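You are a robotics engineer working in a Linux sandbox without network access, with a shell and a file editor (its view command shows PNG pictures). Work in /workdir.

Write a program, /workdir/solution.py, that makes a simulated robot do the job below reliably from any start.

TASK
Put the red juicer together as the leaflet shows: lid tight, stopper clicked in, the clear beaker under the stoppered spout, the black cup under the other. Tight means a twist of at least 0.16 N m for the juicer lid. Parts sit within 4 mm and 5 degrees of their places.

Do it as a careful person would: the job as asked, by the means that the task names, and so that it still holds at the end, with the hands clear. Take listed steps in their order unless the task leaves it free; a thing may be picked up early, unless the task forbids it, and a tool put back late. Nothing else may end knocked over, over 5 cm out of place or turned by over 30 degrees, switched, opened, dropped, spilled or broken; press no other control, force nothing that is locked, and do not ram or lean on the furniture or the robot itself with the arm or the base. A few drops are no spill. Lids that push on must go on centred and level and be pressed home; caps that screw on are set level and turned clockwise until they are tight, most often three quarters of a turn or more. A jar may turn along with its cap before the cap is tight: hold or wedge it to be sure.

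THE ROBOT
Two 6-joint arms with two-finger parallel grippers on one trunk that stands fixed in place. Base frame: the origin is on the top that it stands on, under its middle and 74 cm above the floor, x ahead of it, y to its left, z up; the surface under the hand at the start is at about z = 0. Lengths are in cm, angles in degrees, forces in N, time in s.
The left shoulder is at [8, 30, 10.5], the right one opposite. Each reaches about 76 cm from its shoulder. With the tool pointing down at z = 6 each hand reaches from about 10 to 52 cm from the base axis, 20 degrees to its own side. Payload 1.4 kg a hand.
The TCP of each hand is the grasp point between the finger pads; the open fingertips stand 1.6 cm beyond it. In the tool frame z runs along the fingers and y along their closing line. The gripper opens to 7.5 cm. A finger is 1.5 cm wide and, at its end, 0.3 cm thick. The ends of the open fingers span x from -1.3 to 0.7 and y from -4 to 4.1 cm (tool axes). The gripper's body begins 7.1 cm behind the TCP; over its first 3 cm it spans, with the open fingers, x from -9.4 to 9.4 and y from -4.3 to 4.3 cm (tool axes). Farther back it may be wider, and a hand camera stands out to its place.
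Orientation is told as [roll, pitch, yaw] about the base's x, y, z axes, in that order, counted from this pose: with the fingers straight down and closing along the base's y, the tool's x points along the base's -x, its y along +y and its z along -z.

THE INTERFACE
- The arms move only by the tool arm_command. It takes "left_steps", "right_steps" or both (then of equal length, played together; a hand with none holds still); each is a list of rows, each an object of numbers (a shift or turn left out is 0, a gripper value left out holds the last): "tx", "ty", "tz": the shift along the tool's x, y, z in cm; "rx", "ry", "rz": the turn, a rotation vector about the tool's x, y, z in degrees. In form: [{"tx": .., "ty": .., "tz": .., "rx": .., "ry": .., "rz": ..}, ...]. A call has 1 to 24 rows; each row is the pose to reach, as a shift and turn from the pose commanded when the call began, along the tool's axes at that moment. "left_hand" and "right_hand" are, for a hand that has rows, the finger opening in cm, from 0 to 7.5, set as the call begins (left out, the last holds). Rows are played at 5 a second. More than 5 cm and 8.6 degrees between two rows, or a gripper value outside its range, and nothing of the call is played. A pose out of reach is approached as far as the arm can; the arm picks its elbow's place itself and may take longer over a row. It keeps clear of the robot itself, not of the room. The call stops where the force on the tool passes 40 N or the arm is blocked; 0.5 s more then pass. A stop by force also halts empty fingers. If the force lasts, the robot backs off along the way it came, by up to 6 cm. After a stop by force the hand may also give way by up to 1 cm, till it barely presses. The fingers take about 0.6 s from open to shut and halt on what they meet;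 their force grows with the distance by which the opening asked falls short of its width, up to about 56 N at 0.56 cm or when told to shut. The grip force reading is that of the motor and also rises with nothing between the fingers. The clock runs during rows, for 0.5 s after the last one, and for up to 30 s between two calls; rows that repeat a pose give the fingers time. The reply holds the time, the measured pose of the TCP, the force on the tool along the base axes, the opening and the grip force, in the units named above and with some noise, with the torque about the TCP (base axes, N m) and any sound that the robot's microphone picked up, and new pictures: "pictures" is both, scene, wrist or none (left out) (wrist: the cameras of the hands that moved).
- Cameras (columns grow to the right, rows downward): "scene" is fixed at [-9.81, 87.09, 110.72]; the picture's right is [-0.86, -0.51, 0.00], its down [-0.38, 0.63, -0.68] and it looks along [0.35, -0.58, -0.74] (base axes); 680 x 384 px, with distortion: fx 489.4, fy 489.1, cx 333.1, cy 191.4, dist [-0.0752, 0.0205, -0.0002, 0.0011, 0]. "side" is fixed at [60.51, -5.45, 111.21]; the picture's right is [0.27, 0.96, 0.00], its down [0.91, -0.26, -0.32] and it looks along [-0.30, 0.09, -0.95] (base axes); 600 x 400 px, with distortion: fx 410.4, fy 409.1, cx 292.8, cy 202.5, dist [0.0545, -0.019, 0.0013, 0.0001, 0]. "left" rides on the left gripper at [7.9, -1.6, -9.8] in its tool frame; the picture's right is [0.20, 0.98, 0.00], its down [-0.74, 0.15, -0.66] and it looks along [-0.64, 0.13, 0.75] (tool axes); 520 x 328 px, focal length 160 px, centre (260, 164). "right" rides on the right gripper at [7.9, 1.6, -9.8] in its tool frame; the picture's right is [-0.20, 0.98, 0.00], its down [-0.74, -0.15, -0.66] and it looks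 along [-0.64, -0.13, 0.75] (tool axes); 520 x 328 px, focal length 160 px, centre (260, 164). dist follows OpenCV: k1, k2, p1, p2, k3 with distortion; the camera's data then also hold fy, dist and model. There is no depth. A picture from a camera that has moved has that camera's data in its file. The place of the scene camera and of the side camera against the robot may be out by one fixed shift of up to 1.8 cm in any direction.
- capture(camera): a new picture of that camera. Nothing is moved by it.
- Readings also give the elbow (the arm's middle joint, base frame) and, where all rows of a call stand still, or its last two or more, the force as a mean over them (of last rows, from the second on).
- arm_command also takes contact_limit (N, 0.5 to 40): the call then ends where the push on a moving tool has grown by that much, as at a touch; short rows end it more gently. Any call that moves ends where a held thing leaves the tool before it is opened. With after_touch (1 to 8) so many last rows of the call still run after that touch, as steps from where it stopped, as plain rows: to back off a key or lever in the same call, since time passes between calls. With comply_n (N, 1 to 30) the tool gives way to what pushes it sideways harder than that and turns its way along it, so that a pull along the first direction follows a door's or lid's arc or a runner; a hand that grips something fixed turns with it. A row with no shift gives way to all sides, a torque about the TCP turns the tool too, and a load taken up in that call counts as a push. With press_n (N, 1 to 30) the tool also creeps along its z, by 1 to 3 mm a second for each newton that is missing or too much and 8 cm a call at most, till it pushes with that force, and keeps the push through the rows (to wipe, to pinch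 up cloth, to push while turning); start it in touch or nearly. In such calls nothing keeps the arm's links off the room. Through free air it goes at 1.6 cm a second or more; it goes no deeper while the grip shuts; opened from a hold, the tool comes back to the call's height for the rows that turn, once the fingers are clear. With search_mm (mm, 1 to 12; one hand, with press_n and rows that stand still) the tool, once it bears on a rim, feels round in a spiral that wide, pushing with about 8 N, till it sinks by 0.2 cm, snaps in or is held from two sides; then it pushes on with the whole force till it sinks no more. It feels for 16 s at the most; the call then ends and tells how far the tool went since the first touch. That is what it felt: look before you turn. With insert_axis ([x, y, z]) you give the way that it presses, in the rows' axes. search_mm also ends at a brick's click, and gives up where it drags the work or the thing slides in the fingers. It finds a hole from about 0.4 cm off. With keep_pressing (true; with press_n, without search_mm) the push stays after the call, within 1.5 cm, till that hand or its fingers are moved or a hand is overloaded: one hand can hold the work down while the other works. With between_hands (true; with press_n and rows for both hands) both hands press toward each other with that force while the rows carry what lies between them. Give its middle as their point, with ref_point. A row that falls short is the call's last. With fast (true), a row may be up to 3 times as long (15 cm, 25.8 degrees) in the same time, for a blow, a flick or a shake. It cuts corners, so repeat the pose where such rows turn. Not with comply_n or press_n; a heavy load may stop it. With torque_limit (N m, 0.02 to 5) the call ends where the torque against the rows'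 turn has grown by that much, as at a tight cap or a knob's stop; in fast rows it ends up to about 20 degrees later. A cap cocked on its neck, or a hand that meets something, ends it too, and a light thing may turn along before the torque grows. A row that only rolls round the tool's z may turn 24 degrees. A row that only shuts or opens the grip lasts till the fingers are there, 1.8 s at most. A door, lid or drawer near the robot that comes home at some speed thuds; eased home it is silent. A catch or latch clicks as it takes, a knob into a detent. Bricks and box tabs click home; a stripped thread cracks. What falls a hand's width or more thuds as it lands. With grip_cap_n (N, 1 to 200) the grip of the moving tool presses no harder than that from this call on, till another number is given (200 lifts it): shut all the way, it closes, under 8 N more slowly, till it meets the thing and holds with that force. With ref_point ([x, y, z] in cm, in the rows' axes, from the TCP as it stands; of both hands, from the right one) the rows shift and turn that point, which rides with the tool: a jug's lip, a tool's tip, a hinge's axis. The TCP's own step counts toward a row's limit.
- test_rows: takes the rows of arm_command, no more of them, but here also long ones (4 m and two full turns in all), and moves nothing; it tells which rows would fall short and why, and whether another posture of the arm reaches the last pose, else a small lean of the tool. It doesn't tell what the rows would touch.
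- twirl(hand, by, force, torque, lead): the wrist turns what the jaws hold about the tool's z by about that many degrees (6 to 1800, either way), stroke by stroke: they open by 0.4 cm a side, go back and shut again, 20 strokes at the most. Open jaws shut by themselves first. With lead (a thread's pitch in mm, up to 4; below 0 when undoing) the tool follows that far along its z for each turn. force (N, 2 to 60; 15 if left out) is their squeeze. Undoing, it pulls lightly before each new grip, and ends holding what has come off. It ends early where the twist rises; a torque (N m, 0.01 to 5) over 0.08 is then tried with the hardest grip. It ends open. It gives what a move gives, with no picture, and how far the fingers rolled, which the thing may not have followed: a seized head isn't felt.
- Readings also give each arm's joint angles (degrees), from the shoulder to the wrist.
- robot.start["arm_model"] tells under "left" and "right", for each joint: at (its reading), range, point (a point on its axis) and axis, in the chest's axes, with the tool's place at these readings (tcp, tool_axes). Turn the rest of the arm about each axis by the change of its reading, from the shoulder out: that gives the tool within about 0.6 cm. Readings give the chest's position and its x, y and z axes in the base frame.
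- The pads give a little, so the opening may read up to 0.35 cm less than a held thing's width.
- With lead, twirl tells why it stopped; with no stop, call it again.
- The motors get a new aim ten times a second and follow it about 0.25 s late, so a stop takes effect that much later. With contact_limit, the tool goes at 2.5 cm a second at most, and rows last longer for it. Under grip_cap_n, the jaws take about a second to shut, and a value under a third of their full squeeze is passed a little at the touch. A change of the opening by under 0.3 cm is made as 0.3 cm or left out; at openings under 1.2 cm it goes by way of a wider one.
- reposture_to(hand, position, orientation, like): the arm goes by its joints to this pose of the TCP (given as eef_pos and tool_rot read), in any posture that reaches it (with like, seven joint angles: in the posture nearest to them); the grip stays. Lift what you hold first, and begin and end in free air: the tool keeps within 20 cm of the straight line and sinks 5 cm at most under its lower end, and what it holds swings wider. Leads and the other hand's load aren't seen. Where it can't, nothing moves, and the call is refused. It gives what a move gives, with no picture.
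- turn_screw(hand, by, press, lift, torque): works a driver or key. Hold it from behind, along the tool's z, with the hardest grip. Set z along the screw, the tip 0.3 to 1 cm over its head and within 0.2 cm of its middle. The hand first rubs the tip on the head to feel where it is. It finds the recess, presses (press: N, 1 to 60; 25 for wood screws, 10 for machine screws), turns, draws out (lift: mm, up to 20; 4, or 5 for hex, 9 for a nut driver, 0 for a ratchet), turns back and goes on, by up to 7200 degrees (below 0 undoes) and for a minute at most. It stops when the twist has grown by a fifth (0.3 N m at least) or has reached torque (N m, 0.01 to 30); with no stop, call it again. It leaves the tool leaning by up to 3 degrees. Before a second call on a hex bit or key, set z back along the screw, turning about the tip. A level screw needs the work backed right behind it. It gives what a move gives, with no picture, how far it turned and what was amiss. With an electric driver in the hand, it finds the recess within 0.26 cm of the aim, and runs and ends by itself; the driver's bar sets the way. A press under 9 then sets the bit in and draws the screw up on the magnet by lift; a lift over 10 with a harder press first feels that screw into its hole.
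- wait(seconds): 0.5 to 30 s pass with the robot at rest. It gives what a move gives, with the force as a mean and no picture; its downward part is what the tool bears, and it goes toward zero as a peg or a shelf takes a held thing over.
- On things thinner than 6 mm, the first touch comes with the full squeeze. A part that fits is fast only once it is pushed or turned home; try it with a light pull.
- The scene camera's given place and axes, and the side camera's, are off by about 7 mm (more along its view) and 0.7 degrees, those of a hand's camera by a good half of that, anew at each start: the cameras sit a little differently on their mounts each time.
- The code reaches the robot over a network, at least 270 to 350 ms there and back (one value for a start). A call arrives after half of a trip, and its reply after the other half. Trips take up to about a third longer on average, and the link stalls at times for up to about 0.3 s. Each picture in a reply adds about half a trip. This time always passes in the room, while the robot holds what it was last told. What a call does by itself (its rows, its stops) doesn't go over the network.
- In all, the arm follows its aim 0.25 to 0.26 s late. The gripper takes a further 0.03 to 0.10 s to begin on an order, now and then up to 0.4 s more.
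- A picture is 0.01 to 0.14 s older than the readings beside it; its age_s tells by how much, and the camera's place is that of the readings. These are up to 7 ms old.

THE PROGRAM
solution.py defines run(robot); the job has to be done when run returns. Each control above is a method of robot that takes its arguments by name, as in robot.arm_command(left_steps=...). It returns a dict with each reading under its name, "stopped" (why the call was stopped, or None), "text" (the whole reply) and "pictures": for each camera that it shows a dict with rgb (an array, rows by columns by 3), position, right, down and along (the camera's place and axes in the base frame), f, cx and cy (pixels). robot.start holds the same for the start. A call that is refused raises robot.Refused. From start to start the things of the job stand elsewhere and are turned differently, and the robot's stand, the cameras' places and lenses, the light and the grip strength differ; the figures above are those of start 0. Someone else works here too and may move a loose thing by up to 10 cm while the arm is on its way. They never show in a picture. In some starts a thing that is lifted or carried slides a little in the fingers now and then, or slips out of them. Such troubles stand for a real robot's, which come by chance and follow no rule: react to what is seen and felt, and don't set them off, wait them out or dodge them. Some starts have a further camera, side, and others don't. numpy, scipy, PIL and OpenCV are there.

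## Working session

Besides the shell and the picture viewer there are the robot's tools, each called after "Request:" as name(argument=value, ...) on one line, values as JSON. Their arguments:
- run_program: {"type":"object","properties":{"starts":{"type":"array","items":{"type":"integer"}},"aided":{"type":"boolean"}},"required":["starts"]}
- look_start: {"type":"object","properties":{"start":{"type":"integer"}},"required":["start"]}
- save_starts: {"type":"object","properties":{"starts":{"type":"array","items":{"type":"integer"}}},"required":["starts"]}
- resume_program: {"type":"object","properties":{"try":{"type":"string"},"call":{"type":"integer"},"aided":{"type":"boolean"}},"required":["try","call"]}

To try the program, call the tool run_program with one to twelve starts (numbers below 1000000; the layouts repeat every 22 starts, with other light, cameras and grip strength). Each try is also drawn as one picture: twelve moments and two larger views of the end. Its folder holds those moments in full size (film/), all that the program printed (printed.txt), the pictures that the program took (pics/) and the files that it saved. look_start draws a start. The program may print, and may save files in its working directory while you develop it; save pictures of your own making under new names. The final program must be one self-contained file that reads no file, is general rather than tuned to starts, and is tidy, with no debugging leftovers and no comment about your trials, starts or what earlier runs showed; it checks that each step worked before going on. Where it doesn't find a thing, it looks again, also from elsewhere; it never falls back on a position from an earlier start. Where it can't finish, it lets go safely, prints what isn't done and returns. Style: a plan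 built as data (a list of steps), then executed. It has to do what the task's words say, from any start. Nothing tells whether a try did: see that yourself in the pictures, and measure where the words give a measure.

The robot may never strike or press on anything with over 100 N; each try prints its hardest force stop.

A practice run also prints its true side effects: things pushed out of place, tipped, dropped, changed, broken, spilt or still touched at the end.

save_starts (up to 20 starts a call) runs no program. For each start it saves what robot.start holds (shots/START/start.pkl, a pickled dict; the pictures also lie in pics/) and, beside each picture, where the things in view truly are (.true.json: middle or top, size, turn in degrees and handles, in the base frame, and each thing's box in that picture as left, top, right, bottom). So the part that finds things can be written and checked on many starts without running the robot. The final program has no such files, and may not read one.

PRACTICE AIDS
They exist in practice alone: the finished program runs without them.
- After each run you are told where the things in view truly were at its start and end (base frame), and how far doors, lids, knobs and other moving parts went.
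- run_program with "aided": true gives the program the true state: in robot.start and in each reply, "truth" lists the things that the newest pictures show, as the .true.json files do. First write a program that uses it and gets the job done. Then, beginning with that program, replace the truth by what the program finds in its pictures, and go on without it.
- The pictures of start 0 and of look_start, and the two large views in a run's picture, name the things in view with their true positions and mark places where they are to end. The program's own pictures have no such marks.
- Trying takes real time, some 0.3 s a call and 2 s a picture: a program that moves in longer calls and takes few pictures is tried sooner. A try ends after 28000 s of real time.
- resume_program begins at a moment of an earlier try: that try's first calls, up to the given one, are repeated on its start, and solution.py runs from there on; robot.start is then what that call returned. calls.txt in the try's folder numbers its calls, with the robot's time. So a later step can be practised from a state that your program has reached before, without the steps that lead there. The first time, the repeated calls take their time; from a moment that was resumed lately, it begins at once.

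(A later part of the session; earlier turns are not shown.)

```bash
cd /workdir && sed -n 34,72p src/handling.py; cat src/hands.py src/cell.py
```

```text
        return scene[self.on] @ self.local if self.on else self.local

    def way_out(self, scene):
        return self.pose(scene)[:3, :3] @ self.way


SEATS = {
    "drum": Seat("base", standing(z=12.5), (0, 0, 6.5)),
    "wiper": Seat("drum", standing(z=0.6), (0, 0, 8.0), drop=2.0),
    "strainer": Seat("drum", standing(z=0.6), (0, 0, 8.0), drop=1.0),
    "auger": Seat("drum", standing(z=0.6), (0, 0, 8.0), sweep=70),
    "lid": Seat("drum", standing(z=6.5), (0, 0, 2.9)),
    "hopper": Seat("lid", standing(z=5.5), (0, 0, 3.3)),
    "pusher": Seat("lid", standing(z=2.5), (0, 0, 9.0)),
    "stopper": Seat("drum", standing(SOCKET[0], z=2.45), (0, 0, 2.4)),
    "beaker": Seat("base", standing(-10.8), (-3, 0, 0.8)),
    "cup": Seat("base", standing(10.8), (3, 0, 0.8)),
}


def skin_at(name, frames):
    """Small spheres over a part's surface."""
    return carried(frames, np.insert(PARTS[name].skin, 3, 0.2, axis=1))


def is_seated(cell, name):
    offset, period = inverse(SEATS[name].pose(cell.scene())) @ cell.pose_of(name), PARTS[name].period
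    return (np.hypot(*offset[:2, 3]) < 0.3 and abs(offset[2, 3]) < HOME and tilt_of(offset) < 4
            and (not period or abs(wrapped(yaw_of(offset), period)) < 4.5))


# -- choosing grips -----------------------------------------------------------------------

def picking_strains(cell, name, frame):
    return {hand: cell.space(hand, cell.scene(name), parked=True).strains(name, frame, HOVER, PARTS[name].grip.opening, 0.3)
            for hand in cell.hands}


def placing_strains(cell, name, scene):
from finding import *
# --- cut ---

# ----------------------------------------------------------------------------------------
# One arm with its gripper and camera.  All poses given to it are true poses of the tool.
# ----------------------------------------------------------------------------------------

WIDE_OPEN = 7.5
ROWS_PER_CALL = 24
BRISK, CARRYING, GENTLE = spreads(4.2, 7.2), spreads(3.2, 5.5), spreads(0.8, 3.0)     # longest rows
PARKED = np.array([-45, -42, 122, 38, 90, 0.0])


def read_pose(reply, side):
    return pose(reply[f"{side}_eef_pos"], euler("xyz", *reply[f"{side}_tool_rot"]) @ TOOL_DOWN)


def mirrored(joints, side):
    """A posture of the left arm, for the arm on the given side."""
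    return joints if side == "left" else (joints - (0, 0, 0, 0, 180, 0)) * (-1, 1, 1, 1, -1, -1)


def paced(poses, longest):
    """Indices into finely spaced poses that make rows which start and end slowly."""
    shifts = np.linalg.norm(np.diff(poses[:, :3, 3], axis=0), axis=1)
    turns = np.linalg.norm(turn_of(poses[1:, :3, :3] @ np.swapaxes(poses[:-1, :3, :3], 1, 2)), axis=1)
    effort = np.r_[0, np.cumsum(np.maximum(shifts / longest[0], turns / longest[3]))]
    count = int(effort[-1]) + 3
    speeds = np.minimum(np.minimum(np.arange(count), np.arange(count)[::-1]) / 3 + 1 / 3, 1)
    marks = np.cumsum(speeds) / speeds.sum() * effort[-1]
    return np.minimum(np.searchsorted(effort, marks), len(poses) - 1)


class Hand:
    def __init__(self, robot, side, belief):
        self.robot, self.side, self.belief = robot, side, belief
        self.aim = read_pose(robot.start, side)         # the pose last commanded, as the motors count
        self.tool = Tool(belief, Chain(side, robot.start), self.aim)
        self.mount = inverse(self.aim) @ camera_pose(robot.start["pictures"][side])
        self.camera = Frame(belief, self.tool, self.mount, spreads(0.3, 0.35))
        self.opening, self.twist, self.sounds = robot.start[f"{side}_grip_width"], 0.0, ""
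        self.load = None                                # the name of the part that it carries
        self.mishaps = []                               # poses at which a step has failed

    @property
    def pose(self):
        return self.tool.pose

    @property
    def joints(self):
        return self.tool.true_chain().solve(self.pose)

    def spheres(self, joints=None):
        """Rough spheres around the whole arm, as it stands or in a given posture."""
        chain = self.tool.true_chain()
        joints = self.joints if joints is None else joints
        fingers = beads((-1, 0, -2), (-4, 0, -6), 6.0)
        return np.vstack([carried(chain.forward(joints)[0], np.vstack([fingers, chain.palm])),
                          chain.link_spheres(joints), chain.column])

    def command(self, readings, origin, opening=None, **options):
        """Play rows that lead from an origin to the given poses.  Returns whether they were cut short."""
        steps = inverse(origin) @ np.array(readings)
        rows = np.c_[steps[:, :3, 3], np.degrees(turn_of(steps))].tolist()
        options[f"{self.side}_steps"] = [dict(zip(("tx", "ty", "tz", "rx", "ry", "rz"), row)) for row in rows]
        if opening is not None:
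            options[f"{self.side}_hand"] = float(np.clip(opening, 0, WIDE_OPEN))
        try:
            reply = self.robot.arm_command(**options)
        except self.robot.Refused as refusal:
            raise Failure(f"a move of the {self.side} hand was refused ({refusal})") from refusal
        self.tool.moved_to(read_pose(reply, self.side))
        self.opening, self.twist = reply[f"{self.side}_grip_width"], reply[f"{self.side}_moment"][2]
        self.sounds += str(reply.get("heard") or "")
        stopped = reply["stopped"] or ""
        short = bool(stopped) or any("out of reach" in key for key in reply)
        self.aim = self.tool.reading if short else self.aim @ steps[-1]
        if "left the tool" in stopped:
            name, self.load = self.load or "grip", None
            raise Failure(f"the {self.side} hand lost the {name}")
        if stopped and not options.keys() & {"torque_limit", "search_mm"}:
            raise Failure(stopped)
        return short

    def follow(self, poses, **options):
        """Move through true poses, counted from where the tool has got to."""
        readings, origin = [self.tool.reading_for(target) for target in poses], self.tool.reading
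        for first in range(0, len(readings), ROWS_PER_CALL):
            batch = readings[first:first + ROWS_PER_CALL]
            if self.command(batch, origin, **options):
                return True
            origin = batch[-1]
        return False

    def glide(self, *targets, pace=GENTLE):
        """Move along straight lines through poses."""
        legs = [(start, twist_between(start, end)) for start, end in zip((self.pose, *targets), targets)]
        poses = np.array([nudged(start, share * twist) for start, twist in legs for share in np.linspace(0, 1, 100)])
        self.follow(poses[paced(poses, pace)])

    def swing(self, postures, **options):
        """Move through free air along straight lines of the joints."""
        joints = np.vstack([np.linspace(a, b, int(6 * np.abs(a - b).max()) + 2)
                            for a, b in zip(postures, postures[1:])])
        poses = self.tool.true_chain().forward(joints)[0]
        self.follow(poses[paced(poses, CARRYING if self.load else BRISK)], **options)
        self.aim = self.tool.reading

    def settle(self, target):
        """Work off what the joints' friction leaves between the tool and a target; returns whether it is near."""
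        for _ in range(3):
            if not self.is_at(target, spreads(0.08, 0.6)):
                self.follow([target])
        self.aim = self.tool.reading
        return self.is_at(target, spreads(0.55, 4))

    def is_at(self, target, within):
        return (np.abs(twist_between(self.pose, target)) < within).all()

    def lean(self, target, rows=2):
        """Go toward a near pose while in touch with something, without building up side force.

        The command is set beyond the target by the present lag, within bounds.
        """
        lag = np.clip(twist_between(self.tool.reading, self.aim), -spreads(0.4, 1.2), spreads(0.4, 1.2))
        self.aim_at(nudged(self.tool.reading_for(target), lag), rows)

    def aim_at(self, reading, rows):
        twist = twist_between(self.aim, reading)
        rows = max(rows, int(np.abs(twist / CARRYING).max() * 1.8) + 1)
        return self.command([nudged(self.aim, share * twist) for share in np.linspace(0, 1, rows + 1)[1:]], self.aim)

    def relax(self):
        """Take back the push of a command that lies beyond where the tool has got to."""
        self.aim_at(self.tool.reading, 2)

    def feel_round(self, millimetres):
        """Press down lightly and spiral outward till the held part sinks."""
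        self.command([self.aim] * 2, self.aim, press_n=4, search_mm=millimetres, insert_axis=(-self.pose[2, :3]).tolist())
        self.aim = self.tool.reading

    def set_fingers(self, opening, force=200):
        self.command([self.aim] * 2, self.aim, opening, grip_cap_n=force)

    def capture(self):
        """A picture from the hand's camera, with the hand's own shape hidden."""
        data = self.robot.capture(camera=self.side)["pictures"][self.side]
        self.tool.moved_to(camera_pose(data) @ inverse(self.mount))
        picture = Picture(data, self.camera)
        self.hide_from(picture)
        return picture

    def hide_from(self, picture):
        for piece in FINGER:
            for side in (-1, 1):
                picture.hide_hull(apply(self.pose, (np.array(piece) + (0, self.opening / 2, 0)) * (1, side, 1)))
        for xs, ys, zs in (((-9.2, 0.7), (-6.2, 6.2), (-8, -6.3)), ((-8.5, 0), (-4.5, 4.5), (-13, -8))):
            picture.hide_hull(apply(self.pose, [(x, y, z) for x in xs for y in ys for z in zs]))

    def check_mount(self, picture):
        """Learn from the open fingers' edges how the camera sits on the hand."""
        points, tangents = along_lines(FINGER_EDGES[:, 0], FINGER_EDGES[:, 1], 0.1)
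        points = points + (0, self.opening / 2, 0)
        outline = Outline(np.vstack([points, points * (1, -1, 1)]), np.vstack([tangents, tangents * (-1, 1, -1)]),
                          np.full((2 * len(points), 3), 0.7))
        outline.weights *= 0.3
        jacobian = relative_jacobian(self.tool, self.camera)
        prior = self.belief.doubt(jacobian) + MODEL_ERROR
        twist, posterior, agreement = outline.fit(picture, self.pose, prior, outline.search(picture, self.pose, prior))
        if agreement > 0.7:
            self.belief.update(jacobian, prior, twist, posterior)
        picture.refresh()
from itertools import islice
from hands import *
# --- cut ---

# ----------------------------------------------------------------------------------------
# The work cell: both hands, the cameras, and what is known of the parts and of the clutter.
# ----------------------------------------------------------------------------------------

PLAUSIBLE = 0.2                     # likeness from which a place is worth a closer look
CONFIRMED = 0.5                     # share of a part's expected edges that proves it to be there
MISSING = 0.35                      # share under which it may have gone
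VANTAGES = np.array([standing(yaw=heading) @ pose(axes=euler("y", -tilt) @ TOOL_DOWN @ euler("z", roll)) @ pose((1, 0, -back))
                     for heading in range(0, 360, 20) for tilt in (20, 35, 50, 65)
                     for roll in (-90, 0, 90) for back in (13, 22)])


class Cell:
    def __init__(self, robot):
        self.robot, self.belief = robot, Belief()
        self.hands = [Hand(robot, side, self.belief) for side in SIDES]
        self.cameras = {name: Frame(self.belief, None, camera_pose(data), spreads(1.2, 0.7))
                        for name, data in robot.start["pictures"].items() if name not in SIDES}
        self.things, self.clutter = {}, cKDTree(np.empty((0, 3)))

    def other(self, hand):
        return self.hands[hand is self.hands[0]]

    def pose_of(self, name):
        """A part's pose; None stands for the table."""
        return self.things[name].pose if name else np.eye(4)

    def scene(self, *without):
        """The poses of the parts, less the named ones and those that ride on them."""
        gone = [self.things[name] for name in without if name in self.things]
        return {name: thing.pose for name, thing in self.things.items() if not thing.rides_on(gone)}

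    def less(self, names):
        """The cell as it would be without some loose parts."""
        rest = copy.copy(self)
        rest.things = {name: thing for name, thing in self.things.items() if name not in names}
        return rest

    def loose(self):
        """The parts that stand on the table."""
        return [name for name, thing in self.things.items() if thing.parent is None]

    def bottom_of(self, name):
        """The part on the table that a part rides on, or that it is."""
        return next((other for other in self.loose() if name not in self.scene(other)), name)

    def put(self, name, on, frame, deviations):
        """Take a part to have this pose in the room, and to rest on another one or on the table."""
        parent, local = self.things.get(on), inverse(self.pose_of(on)) @ frame
        if not parent:
            local, deviations = standing(*frame[:2, 3], 0, yaw_of(frame)), deviations * STANDING
        if name in self.things:
            self.things[name].reset(parent, local, deviations)
        else:
            self.things[name] = Frame(self.belief, parent, local, deviations)

    # -- seeing ---------------------------------------------------------------------------

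    def hide_robot(self, picture, holder=None):
        picture.hide_spheres(np.vstack([MAST_SPHERES] + [
            hand.tool.chain.column if hand is holder else hand.spheres() for hand in self.hands]))
        return picture

    def hand_picture(self, hand, lasting=False):
        """A picture from a hand's camera; a lasting one can still be used once the hand has moved."""
        picture = self.hide_robot(hand.capture(), hand)
        if lasting:
            if hand.opening > WIDE_OPEN - 0.2:
                hand.check_mount(picture)
            picture.camera = hand.camera.frozen()
        return picture

    def fixed_pictures(self, reply=None):
        """A picture from each fixed camera: a new one, or the one in a reply."""
        return [self.hide_robot(Picture((reply or self.robot.capture(camera=name))["pictures"][name], camera))
                for name, camera in self.cameras.items()]

    def track(self, picture, name):
        """Refine a part's pose from a picture.  Returns how well it shows there; None if out of sight."""
        picture.refresh()
        thing, scene = self.things[name], self.scene()
        outline = Outline.of_part(picture, scene, name)
        if outline.weights.sum() < 6:
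            return None
        jacobian = relative_jacobian(thing, picture.camera)
        prior, twist = self.belief.doubt(jacobian) + MODEL_ERROR, np.zeros(6)
        if outline.wander(picture, thing.pose, prior) > 1.5:
            twist = outline.search(picture, thing.pose, prior)
            outline = Outline.of_part(picture, {**scene, name: twisted(thing.pose, twist)}, name)
            if outline.weights.sum() < 6:
                return 0.0
        twist, posterior, agreement = outline.fit(picture, thing.pose, prior, twist)
        if agreement > CONFIRMED and twist @ np.linalg.solve(prior, twist) < 40:
            self.belief.update(jacobian, prior, twist, posterior)
            return agreement
        return min(agreement, CONFIRMED)

    def confirms(self, picture, name):
        return (self.track(picture, name) or 0) > CONFIRMED

    def study(self, picture, within=45):
        """Track the parts near a camera, those that look largest first; returns how well each shows."""
        distances = {name: np.linalg.norm(apply(frame, PARTS[name].middle) - picture.eye[:3, 3])
                     for name, frame in self.scene().items()}
        names = sorted(distances, key=lambda name: distances[name] / PARTS[name].span)
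        agreements = {name: self.track(picture, name) for name in names if distances[name] < within}
        return {name: agreement for name, agreement in agreements.items() if agreement is not None}

    def look(self, hand, name=None):
        """Look with a hand's camera; returns the parts that it confirms.  A named one is searched for."""
        picture = self.hand_picture(hand)
        seen = {part for part, agreement in self.study(picture).items() if agreement > CONFIRMED}
        if name and name not in seen:
            self.things[name].loosen(spreads(0.6, 5))
            if self.confirms(picture, name):
                seen.add(name)
        return seen

    def find(self, name, pictures):
        """Search the table for a part, and confirm it by its outline.  Returns whether it was found."""
        known = self.pose_of(name) if name in self.things else None
        rests = [picture.without(self.scene(name)) for picture in pictures]
        pictures = sorted(pictures, key=Picture.slack)
        for frame, merit in islice(candidates(rests, name, known), 3):
            if merit < PLAUSIBLE:
                break
            self.put(name, None, frame, spreads(pictures[0].slack() + 0.8, 6))
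            agreements = [self.track(picture, name) for picture in pictures]
            agreements = [agreement for agreement in agreements if agreement is not None]
            if agreements and np.percentile(agreements, 75) > CONFIRMED:
                return True
        if known is None:
            self.things.pop(name, None)
        else:
            self.put(name, None, known, spreads(0.3, 2))
        return False

    def review(self):
        """Check the table with the fixed cameras, and follow up the parts that have been moved."""
        pictures = self.fixed_pictures()
        reports = [self.study(picture, np.inf) for picture in pictures]
        for name in self.loose():
            if max((report[name] for report in reports if name in report), default=1) < MISSING:
                self.find(name, pictures)

    def views(self, point, count=3):
        """Yield new pictures of a point, each time from another side."""
        sights = []
        for _ in range(count):
            options = [(*self.vantage(hand, point, sights), hand) for hand in self.hands if not hand.load]
            cost, target, hand = min(options, key=lambda option: option[0])
            if np.isinf(cost):
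                return
            if not self.other(hand).load:
                self.park(self.other(hand))
            self.travel(hand, target, WIDE_OPEN)
            sights.append(unit(hand.camera.pose[:3, 3] - point))
            yield [self.hand_picture(hand, lasting=True), *self.fixed_pictures()]

    def vantage(self, hand, point, sights):
        """The cost and the pose of a hand's best view of a point, away from the sights tried before."""
        space, tools = self.space(hand, parked=not self.other(hand).load), shifted(VANTAGES, point)
        tools = tools[tools[:, 2, 3] > 16]
        eyes = apply(tools, hand.mount[None, :3, 3])[:, 0]
        line = np.linspace(point + 8 * unit(eyes - point), eyes, 8, axis=1)
        blocked = space.gaps_to_things(np.insert(line, 3, 1.0, axis=-1)).min(1) < 0
        repeated = np.max([unit(eyes - point) @ sight for sight in sights] + [0 * blocked + 0.5], axis=0)
        cost = (space.strain(tools[:, None], WIDE_OPEN, 2) + 8 * np.abs(unit(eyes - point)[:, 2] - 0.65)
                + np.linalg.norm(eyes - point, axis=1) / 8 + 10 * blocked + 20 * repeated)
        return cost.min(), tools[cost.argmin()]

    def locate(self, name):
        """Find a part that is not where it was thought to be."""
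        place, pictures = self.pose_of(name)[:3, 3] * (1, 1, 0), []
        for fresh in self.views(place + PARTS[name].middle):
            for picture in fresh:
                self.study(picture)
            pictures = [picture for picture in pictures if picture.camera not in self.cameras.values()] + fresh
            if self.find(name, pictures):
                return
        raise Failure(f"the {name} is not to be found standing on the table")

    # -- moving ---------------------------------------------------------------------------

    def space(self, hand, scene=None, parked=False):
        """The room for one hand, with the other one where it is or parked."""
        other = self.other(hand)
        spheres = other.spheres(mirrored(PARKED, other.side) if parked else None)
        return Space(hand.tool.true_chain(), self.scene() if scene is None else scene, self.clutter, spheres,
                     hand.mishaps)

    def travel(self, hand, target, opening=None):
        """Take the hand through free air to a pose."""
        for _ in range(3):
            space = self.space(hand, self.scene(hand.load))
            load = hand.load and (hand.load, self.things[hand.load].local)
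            postures = space.path(hand.joints, space.chain.solve(target), max(hand.opening, opening or 0), load)
            if postures is None:
                break
            hand.swing(postures, opening=opening)
            if hand.is_at(target, spreads(2.5, 10)):
                return
        raise Failure(f"the {hand.side} hand has no free way")

    def park(self, hand):
        target = hand.tool.true_chain().forward(mirrored(PARKED, hand.side))[0]
        if np.linalg.norm(target[:3, 3] - hand.pose[:3, 3]) > 4:
            self.travel(hand, target)
```

```bash
cd /workdir && cat tools/harness.py tools/sm.sh; cat solution.py; cat src/parts.py
```

```text
"""Dev wrapper: logs to dev.txt, overlays, checkpoints.  go(robot, resume=(run,step), upto=N)"""
import os
for k in('OPENBLAS_NUM_THREADS','OMP_NUM_THREADS'): os.environ[k]='1'
from dev import *
cv2.setNumThreads(1)
import job,handling,cell as cellmod,hands,traceback,functools,resource
from job import *
MODS=[job,handling,cellmod,hands]
class Proxy:
    def __init__(s,robot,n=0): s.r=robot;s.start=robot.start;s.n=n;s.truth={};s.t=0;s.note(robot.start);s.Refused=robot.Refused;s.log=[];s.last={}
    def note(s,r):
        for t in r.get('truth',[]) or []: s.truth[t['name']]=t
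        s.fresh={t['name'] for t in r.get('truth',[]) or []};s.t=r.get('time_s',s.t)
    def __getattr__(s,k):
        if k.startswith('__') or k=='r': raise AttributeError(k)
        def f(**kw):
            r=getattr(s.r,k)(**kw);s.n+=1;s.note(r)
            if 'time_s' in r: s.last=r
            if r.get('stopped'): print('  STOP #%d'%s.n,r['stopped'])
            for x in r:
                if 'heard' in x or 'reach' in x: print('  NOTE #%d'%s.n,x,r[x])
            s.log.append((s.n,k,kw,{a:b for a,b in r.items() if a not in('pictures','text')}));return r
        return f
    def __getstate__(s): return dict(n=s.n,truth=s.truth,start=s.start,log=[],t=s.t,last={},fresh=set())
C=None
def fm(a,n=1): return '('+' '.join('%.*f'%(n,x) for x in np.ravel(a))+')'
def overlay(c,p,tag,ag):
    im=cv2.resize(np.uint8(np.clip(p.image*.8,0,1)**.7*255),None,fx=1.5,fy=1.5,interpolation=cv2.INTER_CUBIC);sc=c.scene();p.refresh()
    for n in ag:
        o=Outline.of_part(p,sc,n,7)
        if len(o.points):
            for q in (o.seen(p,sc[n])[0]+.5)*1.5-.5: cv2.circle(im,np.int32(q*4),3,(0,255,255) if ag[n]>CONFIRMED else (255,0,255),-1,cv2.LINE_AA,2)
    if p.size[0]==520: im=np.ascontiguousarray(im[::-1,::-1])
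    cv2.putText(im,tag,(5,18),0,.55,(255,255,0));cv2.imwrite('ov_%s.jpg'%tag.split()[0],im[...,::-1],[1,88])
INV={v:k for k,v in NAMES.items()}
def rel(c,n,ref):
    """estimated and true pose of n in ref"""
    R=c.robot;T=true_poses(R.truth.values(),99)
    if n not in T or ref not in T or n not in c.things or ref not in c.things: return ''
    a=inverse(T[ref])@T[n];b=inverse(c.pose_of(ref))@c.pose_of(n);P=PARTS[n].period
    mid=apply(b,PARTS[n].middle)[:2]-apply(a,PARTS[n].middle)[:2] if n not in OFF else (b-a)[:2,3]
    return '%s%s true%s%s t%s err%s%s t%.0f'%(n[:3],'' if INV[n] in R.fresh else '?',fm(a[:3,3]),' y%.0f'%wrapped(yaw_of(a),P) if P else '',R.truth[INV[n]]['tilt'],fm([*mid,b[2,3]-a[2,3]]),' y%.0f'%wrapped(yaw_of(b)-yaw_of(a),P) if P else '',tilt_of(b))
def patch(owner,name,before=None,after=None):
    f=getattr(owner,name)
    @functools.wraps(f)
    def g(*a,**k):
        if before: before(*a,**k)
        r=f(*a,**k)
        if after: after(r,*a,**k)
        return r
    setattr(owner,name,g)
    if owner in MODS:
        for m in MODS:
            if getattr(m,name,None) is f: setattr(m,name,g)
def N(): return '#%d'%C.robot.n
def studied(ag,c,p,within=0):
    c.nl=getattr(c,'nl',0)+1;held=[h.load for h in c.hands if h.load]
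    print('  L%d %s'%(c.nl,N()),' '.join('%s%.0f'%(n[:3],100*a) for n,a in ag.items()),*['| '+rel(c,n,'base') for n in held]);overlay(c,p,'%03d %s'%(c.nl,N()),ag)
patch(Cell,'study',after=studied)
def found(r,c,name,pics):
    if not r or C.step: print('  find',N(),name,r,fm(c.pose_of(name)[:2,3]) if r else '')
patch(Cell,'find',after=found)
patch(Cell,'locate',lambda c,n:print('  locate',N(),n))
patch(handling,'transfer',lambda c,n,h,g,s:print(' transfer',N(),n,h.side,'tilt%.0f'%(180-tilt_of(g)),'from',fm(c.pose_of(n)[:3,3],0),'to',s.on or fm(s.local[:2,3],0)))
patch(handling,'put_aside',lambda c,n,a:print(' aside',N(),n))
patch(handling,'inspect',after=lambda r,c,h,n,g:print('  inspected',N(),rel(c,n,'base')))
patch(handling,'squeeze',after=lambda r,h,g,n:print('  squeeze',N(),n,h.opening))
patch(handling,'let_go',lambda c:print(' let_go',N()))
patch(job,'best_turn',after=lambda r,c:print('  best_turn',r,'base',fm(c.pose_of('base')[:2,3],0),'%.0f'%yaw_of(c.pose_of('base')),'cpu%.0f'%time.process_time()))
patch(job,'best_stroke',after=lambda r,*a:print('  stroke',N(),r[0].side,'tilt%.0f'%(180-tilt_of(r[1])),r[2]))
patch(job,'wind_up',after=lambda r,*a:print('  wind_up',N(),r))
patch(job,'best_pinch',after=lambda r,c:print('  pinch',N(),r[0].side,'dip%.0f'%(tilt_of(r[1])-90),'heading%.0f'%np.degrees(np.arctan2(r[1][1,2],r[1][0,2]))))
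patch(Hand,'set_fingers',after=lambda r,h,o,f=0:o==0 and C.step==10 and print('  fingers',N(),f,h.opening))
def force(h): return fm(C.robot.last.get(h.side+'_force',[0]),0)
def lowered(r,p,floor,*a): print('  lower',N(),'h%.2f floor%.1f'%(p.height(),floor),'off',fm((p.thing.pose-p.goal(p.yaw))[:2,3],2),'F',force(p.hand))
patch(Placing,'lower',after=lowered)
for nm in('aim_again','find_key'): patch(Placing,nm,after=lambda r,p,*a,nm=nm:print('  ',nm,N(),'h%.2f'%p.height()))
patch(Hand,'feel_round',after=lambda r,h,mm:print('  feel',N(),mm,[(k,v) for k,v in C.robot.last.items() if not k.startswith(('left_','right_','chest','time','text','truth','pict','left j','right j')) and v]))
import fcntl,ctypes,gc
LOCK=[]
def lock(c,*a):
    while not c.step and not LOCK:
        for k in range(2):
            f=open('/tmp/survey%d.lock'%k,'w')
            try: fcntl.flock(f,fcntl.LOCK_EX|fcntl.LOCK_NB);LOCK.append(f);return
            except OSError: f.close()
        time.sleep(1)
patch(Cell,'find',lock)
def status(c,args):
    gc.collect();ctypes.CDLL('libc.so.6').malloc_trim(0)
    while LOCK: LOCK.pop().close()
    for n in (args or ['base'])[:1]:
        if n!='base': print('   =',rel(c,n,'base'))
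def final(c):
    R=c.robot
    for cam in c.cameras: R.capture(camera=cam)
    T=true_poses(R.truth.values(),99)
    if 'base' not in T: return
    whole=assembled(np.eye(4));out=[]
    for n in SEATS:
        if n not in T: out.append(n+'?');continue
        d=inverse(whole[n])@inverse(T['base'])@T[n];P=PARTS[n].period;y=wrapped(yaw_of(d),P) if P else 0;t=R.truth[INV[n]]['tilt']
        bad=np.linalg.norm(d[:3,3])>.35 or abs(y)>4 or t>4
        out.append(('!!' if bad else '')+n[:3]+(fm(d[:3,3])+'y%.0f t%d'%(y,t) if bad else '%.2f'%np.linalg.norm(d[:3,3])))
    print('FINAL',' '.join(out))
def go(robot,resume=None,upto=None,plan=None):
    global C
    t0=time.time();first=0;out=sys.stdout;sys.stdout=open('dev.txt','w',1);plan=(plan or job.PLAN)[:upto]
    if resume:
        c=pickle.load(open(glob.glob('/workdir/runs/%s*/ck%d.pkl'%resume)[0],'rb'));R=c.robot;R.r=robot;R.Refused=robot.Refused;first=resume[1]
    else: R=Proxy(robot);c=Cell(R)
    C=c;res='done'
    stamp=lambda:'call %d sim%.0f real%.0f cpu%.0f'%(R.n,R.t,time.time()-t0,time.process_time())
    try:
        for k,step in list(enumerate(plan))[first:]:
            c.step=k;pickle.dump(c,open('ck%d.pkl'%k,'wb'));print('STEP',k,step[1].__name__,*step[2:],stamp())
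            if not job.carry_out(c,*step):
                res='GAVE UP at %d %s'%(k,step[0]);break
            status(c,step[2:])
        else: pickle.dump(c,open('ck%d.pkl'%len(plan),'wb'))
    except Exception: traceback.print_exc(file=sys.stdout);res='CRASH'
    try: final(c)
    except Exception: traceback.print_exc(file=sys.stdout)
    print('END',res,stamp(),'MB%d'%(resource.getrusage(0).ru_maxrss/1024))
    pickle.dump(R.log,open('log.pkl','wb'));sys.stdout=out;print(res)
#!/bin/bash
# compact view of a run's dev.txt: sm.sh RUNDIR [from-step] [to-step]
awk -v a=${2:-0} -v b=${3:-99} '/^STEP/{s=$2} (s>=a&&s<=b)||/^(END|FINAL)/' /workdir/runs/$1/dev.txt | grep -vE '^  L[0-9]+ #[0-9]+ [^|]*$' | sed -E 's/^(  L[0-9]+ #[0-9]+) [^|]*\|/\1/; s/; the commanded pose is now the measured one//; s/out of reach, approached as far as the arm can/OOR/' | cut -c1-${W:-150}
import sys; sys.path.insert(0,'/workdir/tools')
from harness import go
def run(robot): go(robot)
from dataclasses import dataclass
from scipy.spatial import cKDTree
from geometry import *
# --- cut ---

# ----------------------------------------------------------------------------------------
# The juicer's parts.  Each has its origin on its axis, at its foot.  On the base and the
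# drum the post and its fork lie along +y, the juice spout along -x, the pulp spout along +x.
# ----------------------------------------------------------------------------------------


@dataclass(frozen=True)
class Paint:
    """Red, green and blue as shares of the table's brightness, and how widely they vary."""
    colour: tuple
    shading: float          # in the logarithm of the brightness
    tinge: float            # in each colour's share of the brightness
    opacity: float = 1.0


BLACK, BROWN = Paint((0.25, 0.25, 0.25), 0.7, 0.1), Paint((0.31, 0.26, 0.23), 0.6, 0.1)
RED, ORANGE = Paint((0.55, 0.19, 0.19), 0.45, 0.42), Paint((0.62, 0.44, 0.24), 0.4, 0.22)
GREEN, STEEL = Paint((0.45, 0.7, 0.31), 0.45, 0.15), Paint((0.62, 0.64, 0.66), 0.6, 0.06)
MESH, TABLE = Paint((0.5, 0.46, 0.43), 0.35, 0.12), Paint((0.9, 0.9, 0.9), 0.25, 0.06)
SMOKE, HAZE = (Paint((0.69, 0.66, 0.635), 0.17, 0.028, opacity) for opacity in (0.14, 0.45))
FROST = Paint((0.8, 0.82, 0.81), 0.12, 0.022, 0.36)


@dataclass
class Grip:
    """A pinch across a knob (radius 0) or across the wall of a rim."""
    radius: float
    height: float
    width: float
    opening: float
    depth: float            # from the fingertips back to the pinched point
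    force: float = 200.0

    def poses(self, headings, tilt):
        """Tool poses in the part's frame; a rim is pinched on either side of the heading."""
        axes = euler("y", -tilt) @ TOOL_DOWN
        sides = (-self.radius, self.radius) if self.radius else (0.0,)
        return np.concatenate([standing(yaw=headings) @ pose((0, side, self.height), axes)
                               @ pose((-0.2, 0, self.depth - FINGERTIP)) for side in sides])


class Part:
    """A shape to recognise and keep clear of; its look repeats every `period` degrees (0: round)."""

    def __init__(self, solids, grip=None, period=0):
        self.solids, self.grip, self.period = solids, grip, period
        points = thinned(np.vstack([solid.surface(0.15) for solid in solids]), 0.2)
        self.tree = cKDTree(points, leafsize=48, compact_nodes=False, balanced_tree=False)
        self.skin = thinned(points, 1.4)
        self.height, self.radius = points[:, 2].max(), np.hypot(*points[:, :2].T).max()
        self.middle = UP * self.height / 2
        self.span = np.linalg.norm(points - self.middle, axis=1).max()


def ring(paint, inner, outer, bottom, top):
    return Lathe(paint, (inner, bottom), (outer, bottom), (outer, top), (inner, top), (inner, bottom))


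def slab(paint, yaw, thickness, *section):
    """A plate that stands along a radius, from (radius, height) pairs."""
    corners = [(radius, side * thickness / 2, height) for radius, height in section for side in (-1, 1)]
    return Hull(paint, corners @ euler("z", yaw).T)


FINGERTIP = 1.6
SOCKET = (-9.22, 0.0, 3.54)
PARTS = {
    "base": Part([
        rounded_prism(RED, 2.53, (5.95, 0), (6.15, 3), (6.15, 7), (5.89, 11.17)),
        rounded_prism(BLACK, 2.53, (5.89, 11.17), (5.85, 12.26), (5.65, 12.46), (2, 12.73)),
        Hull(BLACK, [(side * x, y, z) for side in (-1, 1) for x, y, z in
                     [(x, y, z) for x, y in ((1.19, 7.11), (1.42, 7.34), (1.42, 9.04), (1.19, 9.27))
                      for z in (0, 17.5)] + [(1.02, 7.51, 17.96), (1.02, 8.87, 17.96)]]),
        box(BLACK, (-1.12, 1.12), (5.5, 7.3), (0, 11.9)),
        box(BLACK, (-1.1, 1.1), (-6.39, -6), (2.54, 6.5)),
        Lathe(STEEL, (1.28, 12.86), (0.5, 12.96)),
        Lathe(STEEL, (0.5, 13), (0.5, 14.8), (0, 15.3), rough=1)], period=360),
    "drum": Part([
        ring(BLACK, 6.39, 6.54, 0, 0.74),
        Lathe(SMOKE, (6.39, 0.7), (6.39, 7.45)),
        Lathe(SMOKE, (6.15, 0.3), (6.15, 7.45), rough=1),
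        Lathe(BLACK, (0, 6.2), (1.08, 6.2), (1.08, 10.78), (0, 10.78),
              frame=pose((0, 0, 1.16), euler("y", -90))),
        Lathe(BLACK, (1.04, 2), (1.04, SOCKET[2]), (0, SOCKET[2]), frame=standing(SOCKET[0])),
        box(BLACK, (6.2, 10.36), (-1.61, 1.61), (0.19, 2.17)),
        box(BLACK, (1.59, 2.0), (6.1, 8.58), (0.31, 4.4)),
        box(BLACK, (-2.0, -1.59), (6.1, 8.58), (0.31, 4.4))],
        Grip(6.28, 6.5, 0.25, 2.4, 1.4), period=360),
    "wiper": Part([
        ring(BLACK, 5.53, 5.96, 0, 0.42), ring(BLACK, 3.07, 3.7, 0, 0.5), ring(BLACK, 4.24, 4.59, 3.8, 4.95),
        *(box(BLACK, (3.1, 5.6), (-0.3, 0.3), (0, 0.42), yaw) for yaw in range(45, 360, 90)),
        *(slab(BLACK, yaw, 0.57, (3.51, 0.5), (3.84, 0.5), (4.29, 3.9), (4.62, 3.9)) for yaw in range(45, 360, 90)),
        *(slab(GREEN, yaw, 0.3, (4.17, 0.4), (5.94, 0.4), (5.94, 3.5), (4.5, 4.2)) for yaw in (45, 225))],
        Grip(4.42, 4.55, 0.35, 2.0, 0.7), period=180),
    "strainer": Part([
        Lathe(ORANGE, (3.75, 4.54), (4.06, 4.54), (4.1, 6.28), (3.85, 6.28), (3.75, 4.54)),
        Lathe(ORANGE, (2.67, 0), (2.95, 0), (3.05, 0.77), (2.82, 0.77), (2.67, 0)),
        Lathe(MESH, (2.75, 0.7), (3.85, 4.55), rough=1)],
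        Grip(3.96, 5.85, 0.25, 2.0, 0.7)),
    "auger": Part([
        Lathe(BROWN, (0, 0), (2.34, 0), (2.36, 0.45)),
        Lathe(BROWN, (2.36, 0.45), (3.13, 5.06), (1.09, 6), rough=0.2),
        Lathe(BROWN, (1.09, 6), (1.06, 7.28), (0, 7.28))],
        Grip(0, 6.85, 2.15, 4.5, 0.8, 25)),
    "lid": Part([
        ring(BLACK, 6.8, 6.93, 0, 1.21),
        Lathe(HAZE, (6.7, 0), (6.7, 1.25), (2.49, 2), rough=1),
        Lathe(HAZE, (2.49, 2), (2.49, 7.41)),
        Lathe(SMOKE, (2.25, 2), (2.25, 7.41), rough=1),
        Lathe(SMOKE, (2.49, 5.05), (2.85, 5.05), (2.85, 5.4), (2.49, 5.4), rough=1)],
        Grip(0, 5.4, 5.7, 7.5, 1.3)),
    "hopper": Part([
        Lathe(RED, (2.7, 0), (2.87, 0), (2.87, 2.05), (5.38, 3.93), (5.5, 5.1), (5.3, 5.1), (5.2, 4.0),
              (2.6, 2.1), (2.7, 0))],
        Grip(5.37, 4.75, 0.2, 1.8, 0.7)),
    "pusher": Part([
        Lathe(BLACK, (0, 0), (1.9, 0), (2.09, 5.01), (2.43, 5.01), (2.43, 5.48), (1.32, 5.48), (1.26, 8.84),
              (0, 8.84))],
        Grip(0, 7.6, 2.55, 5.0, 1.3)),
    "stopper": Part([
        Lathe(GREEN, (0, 0), (0.65, 0), (0.65, 1.19), (1.15, 1.19), (1.15, 2.42), (0, 2.42))],
        Grip(0, 1.95, 2.3, 4.5, 0.7)),
    "beaker": Part([
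        Lathe(FROST, (0, 0), (3.03, 0), (3.52, 10.5))],
        Grip(3.38, 9.7, 0.2, 2.0, 1.2, 30)),
    "cup": Part([
        Lathe(BLACK, (0, 0), (2.95, 0), (3.49, 10.47), (3.3, 10.47))],
        Grip(3.38, 9.7, 0.2, 2.0, 1.2, 30)),
}
```

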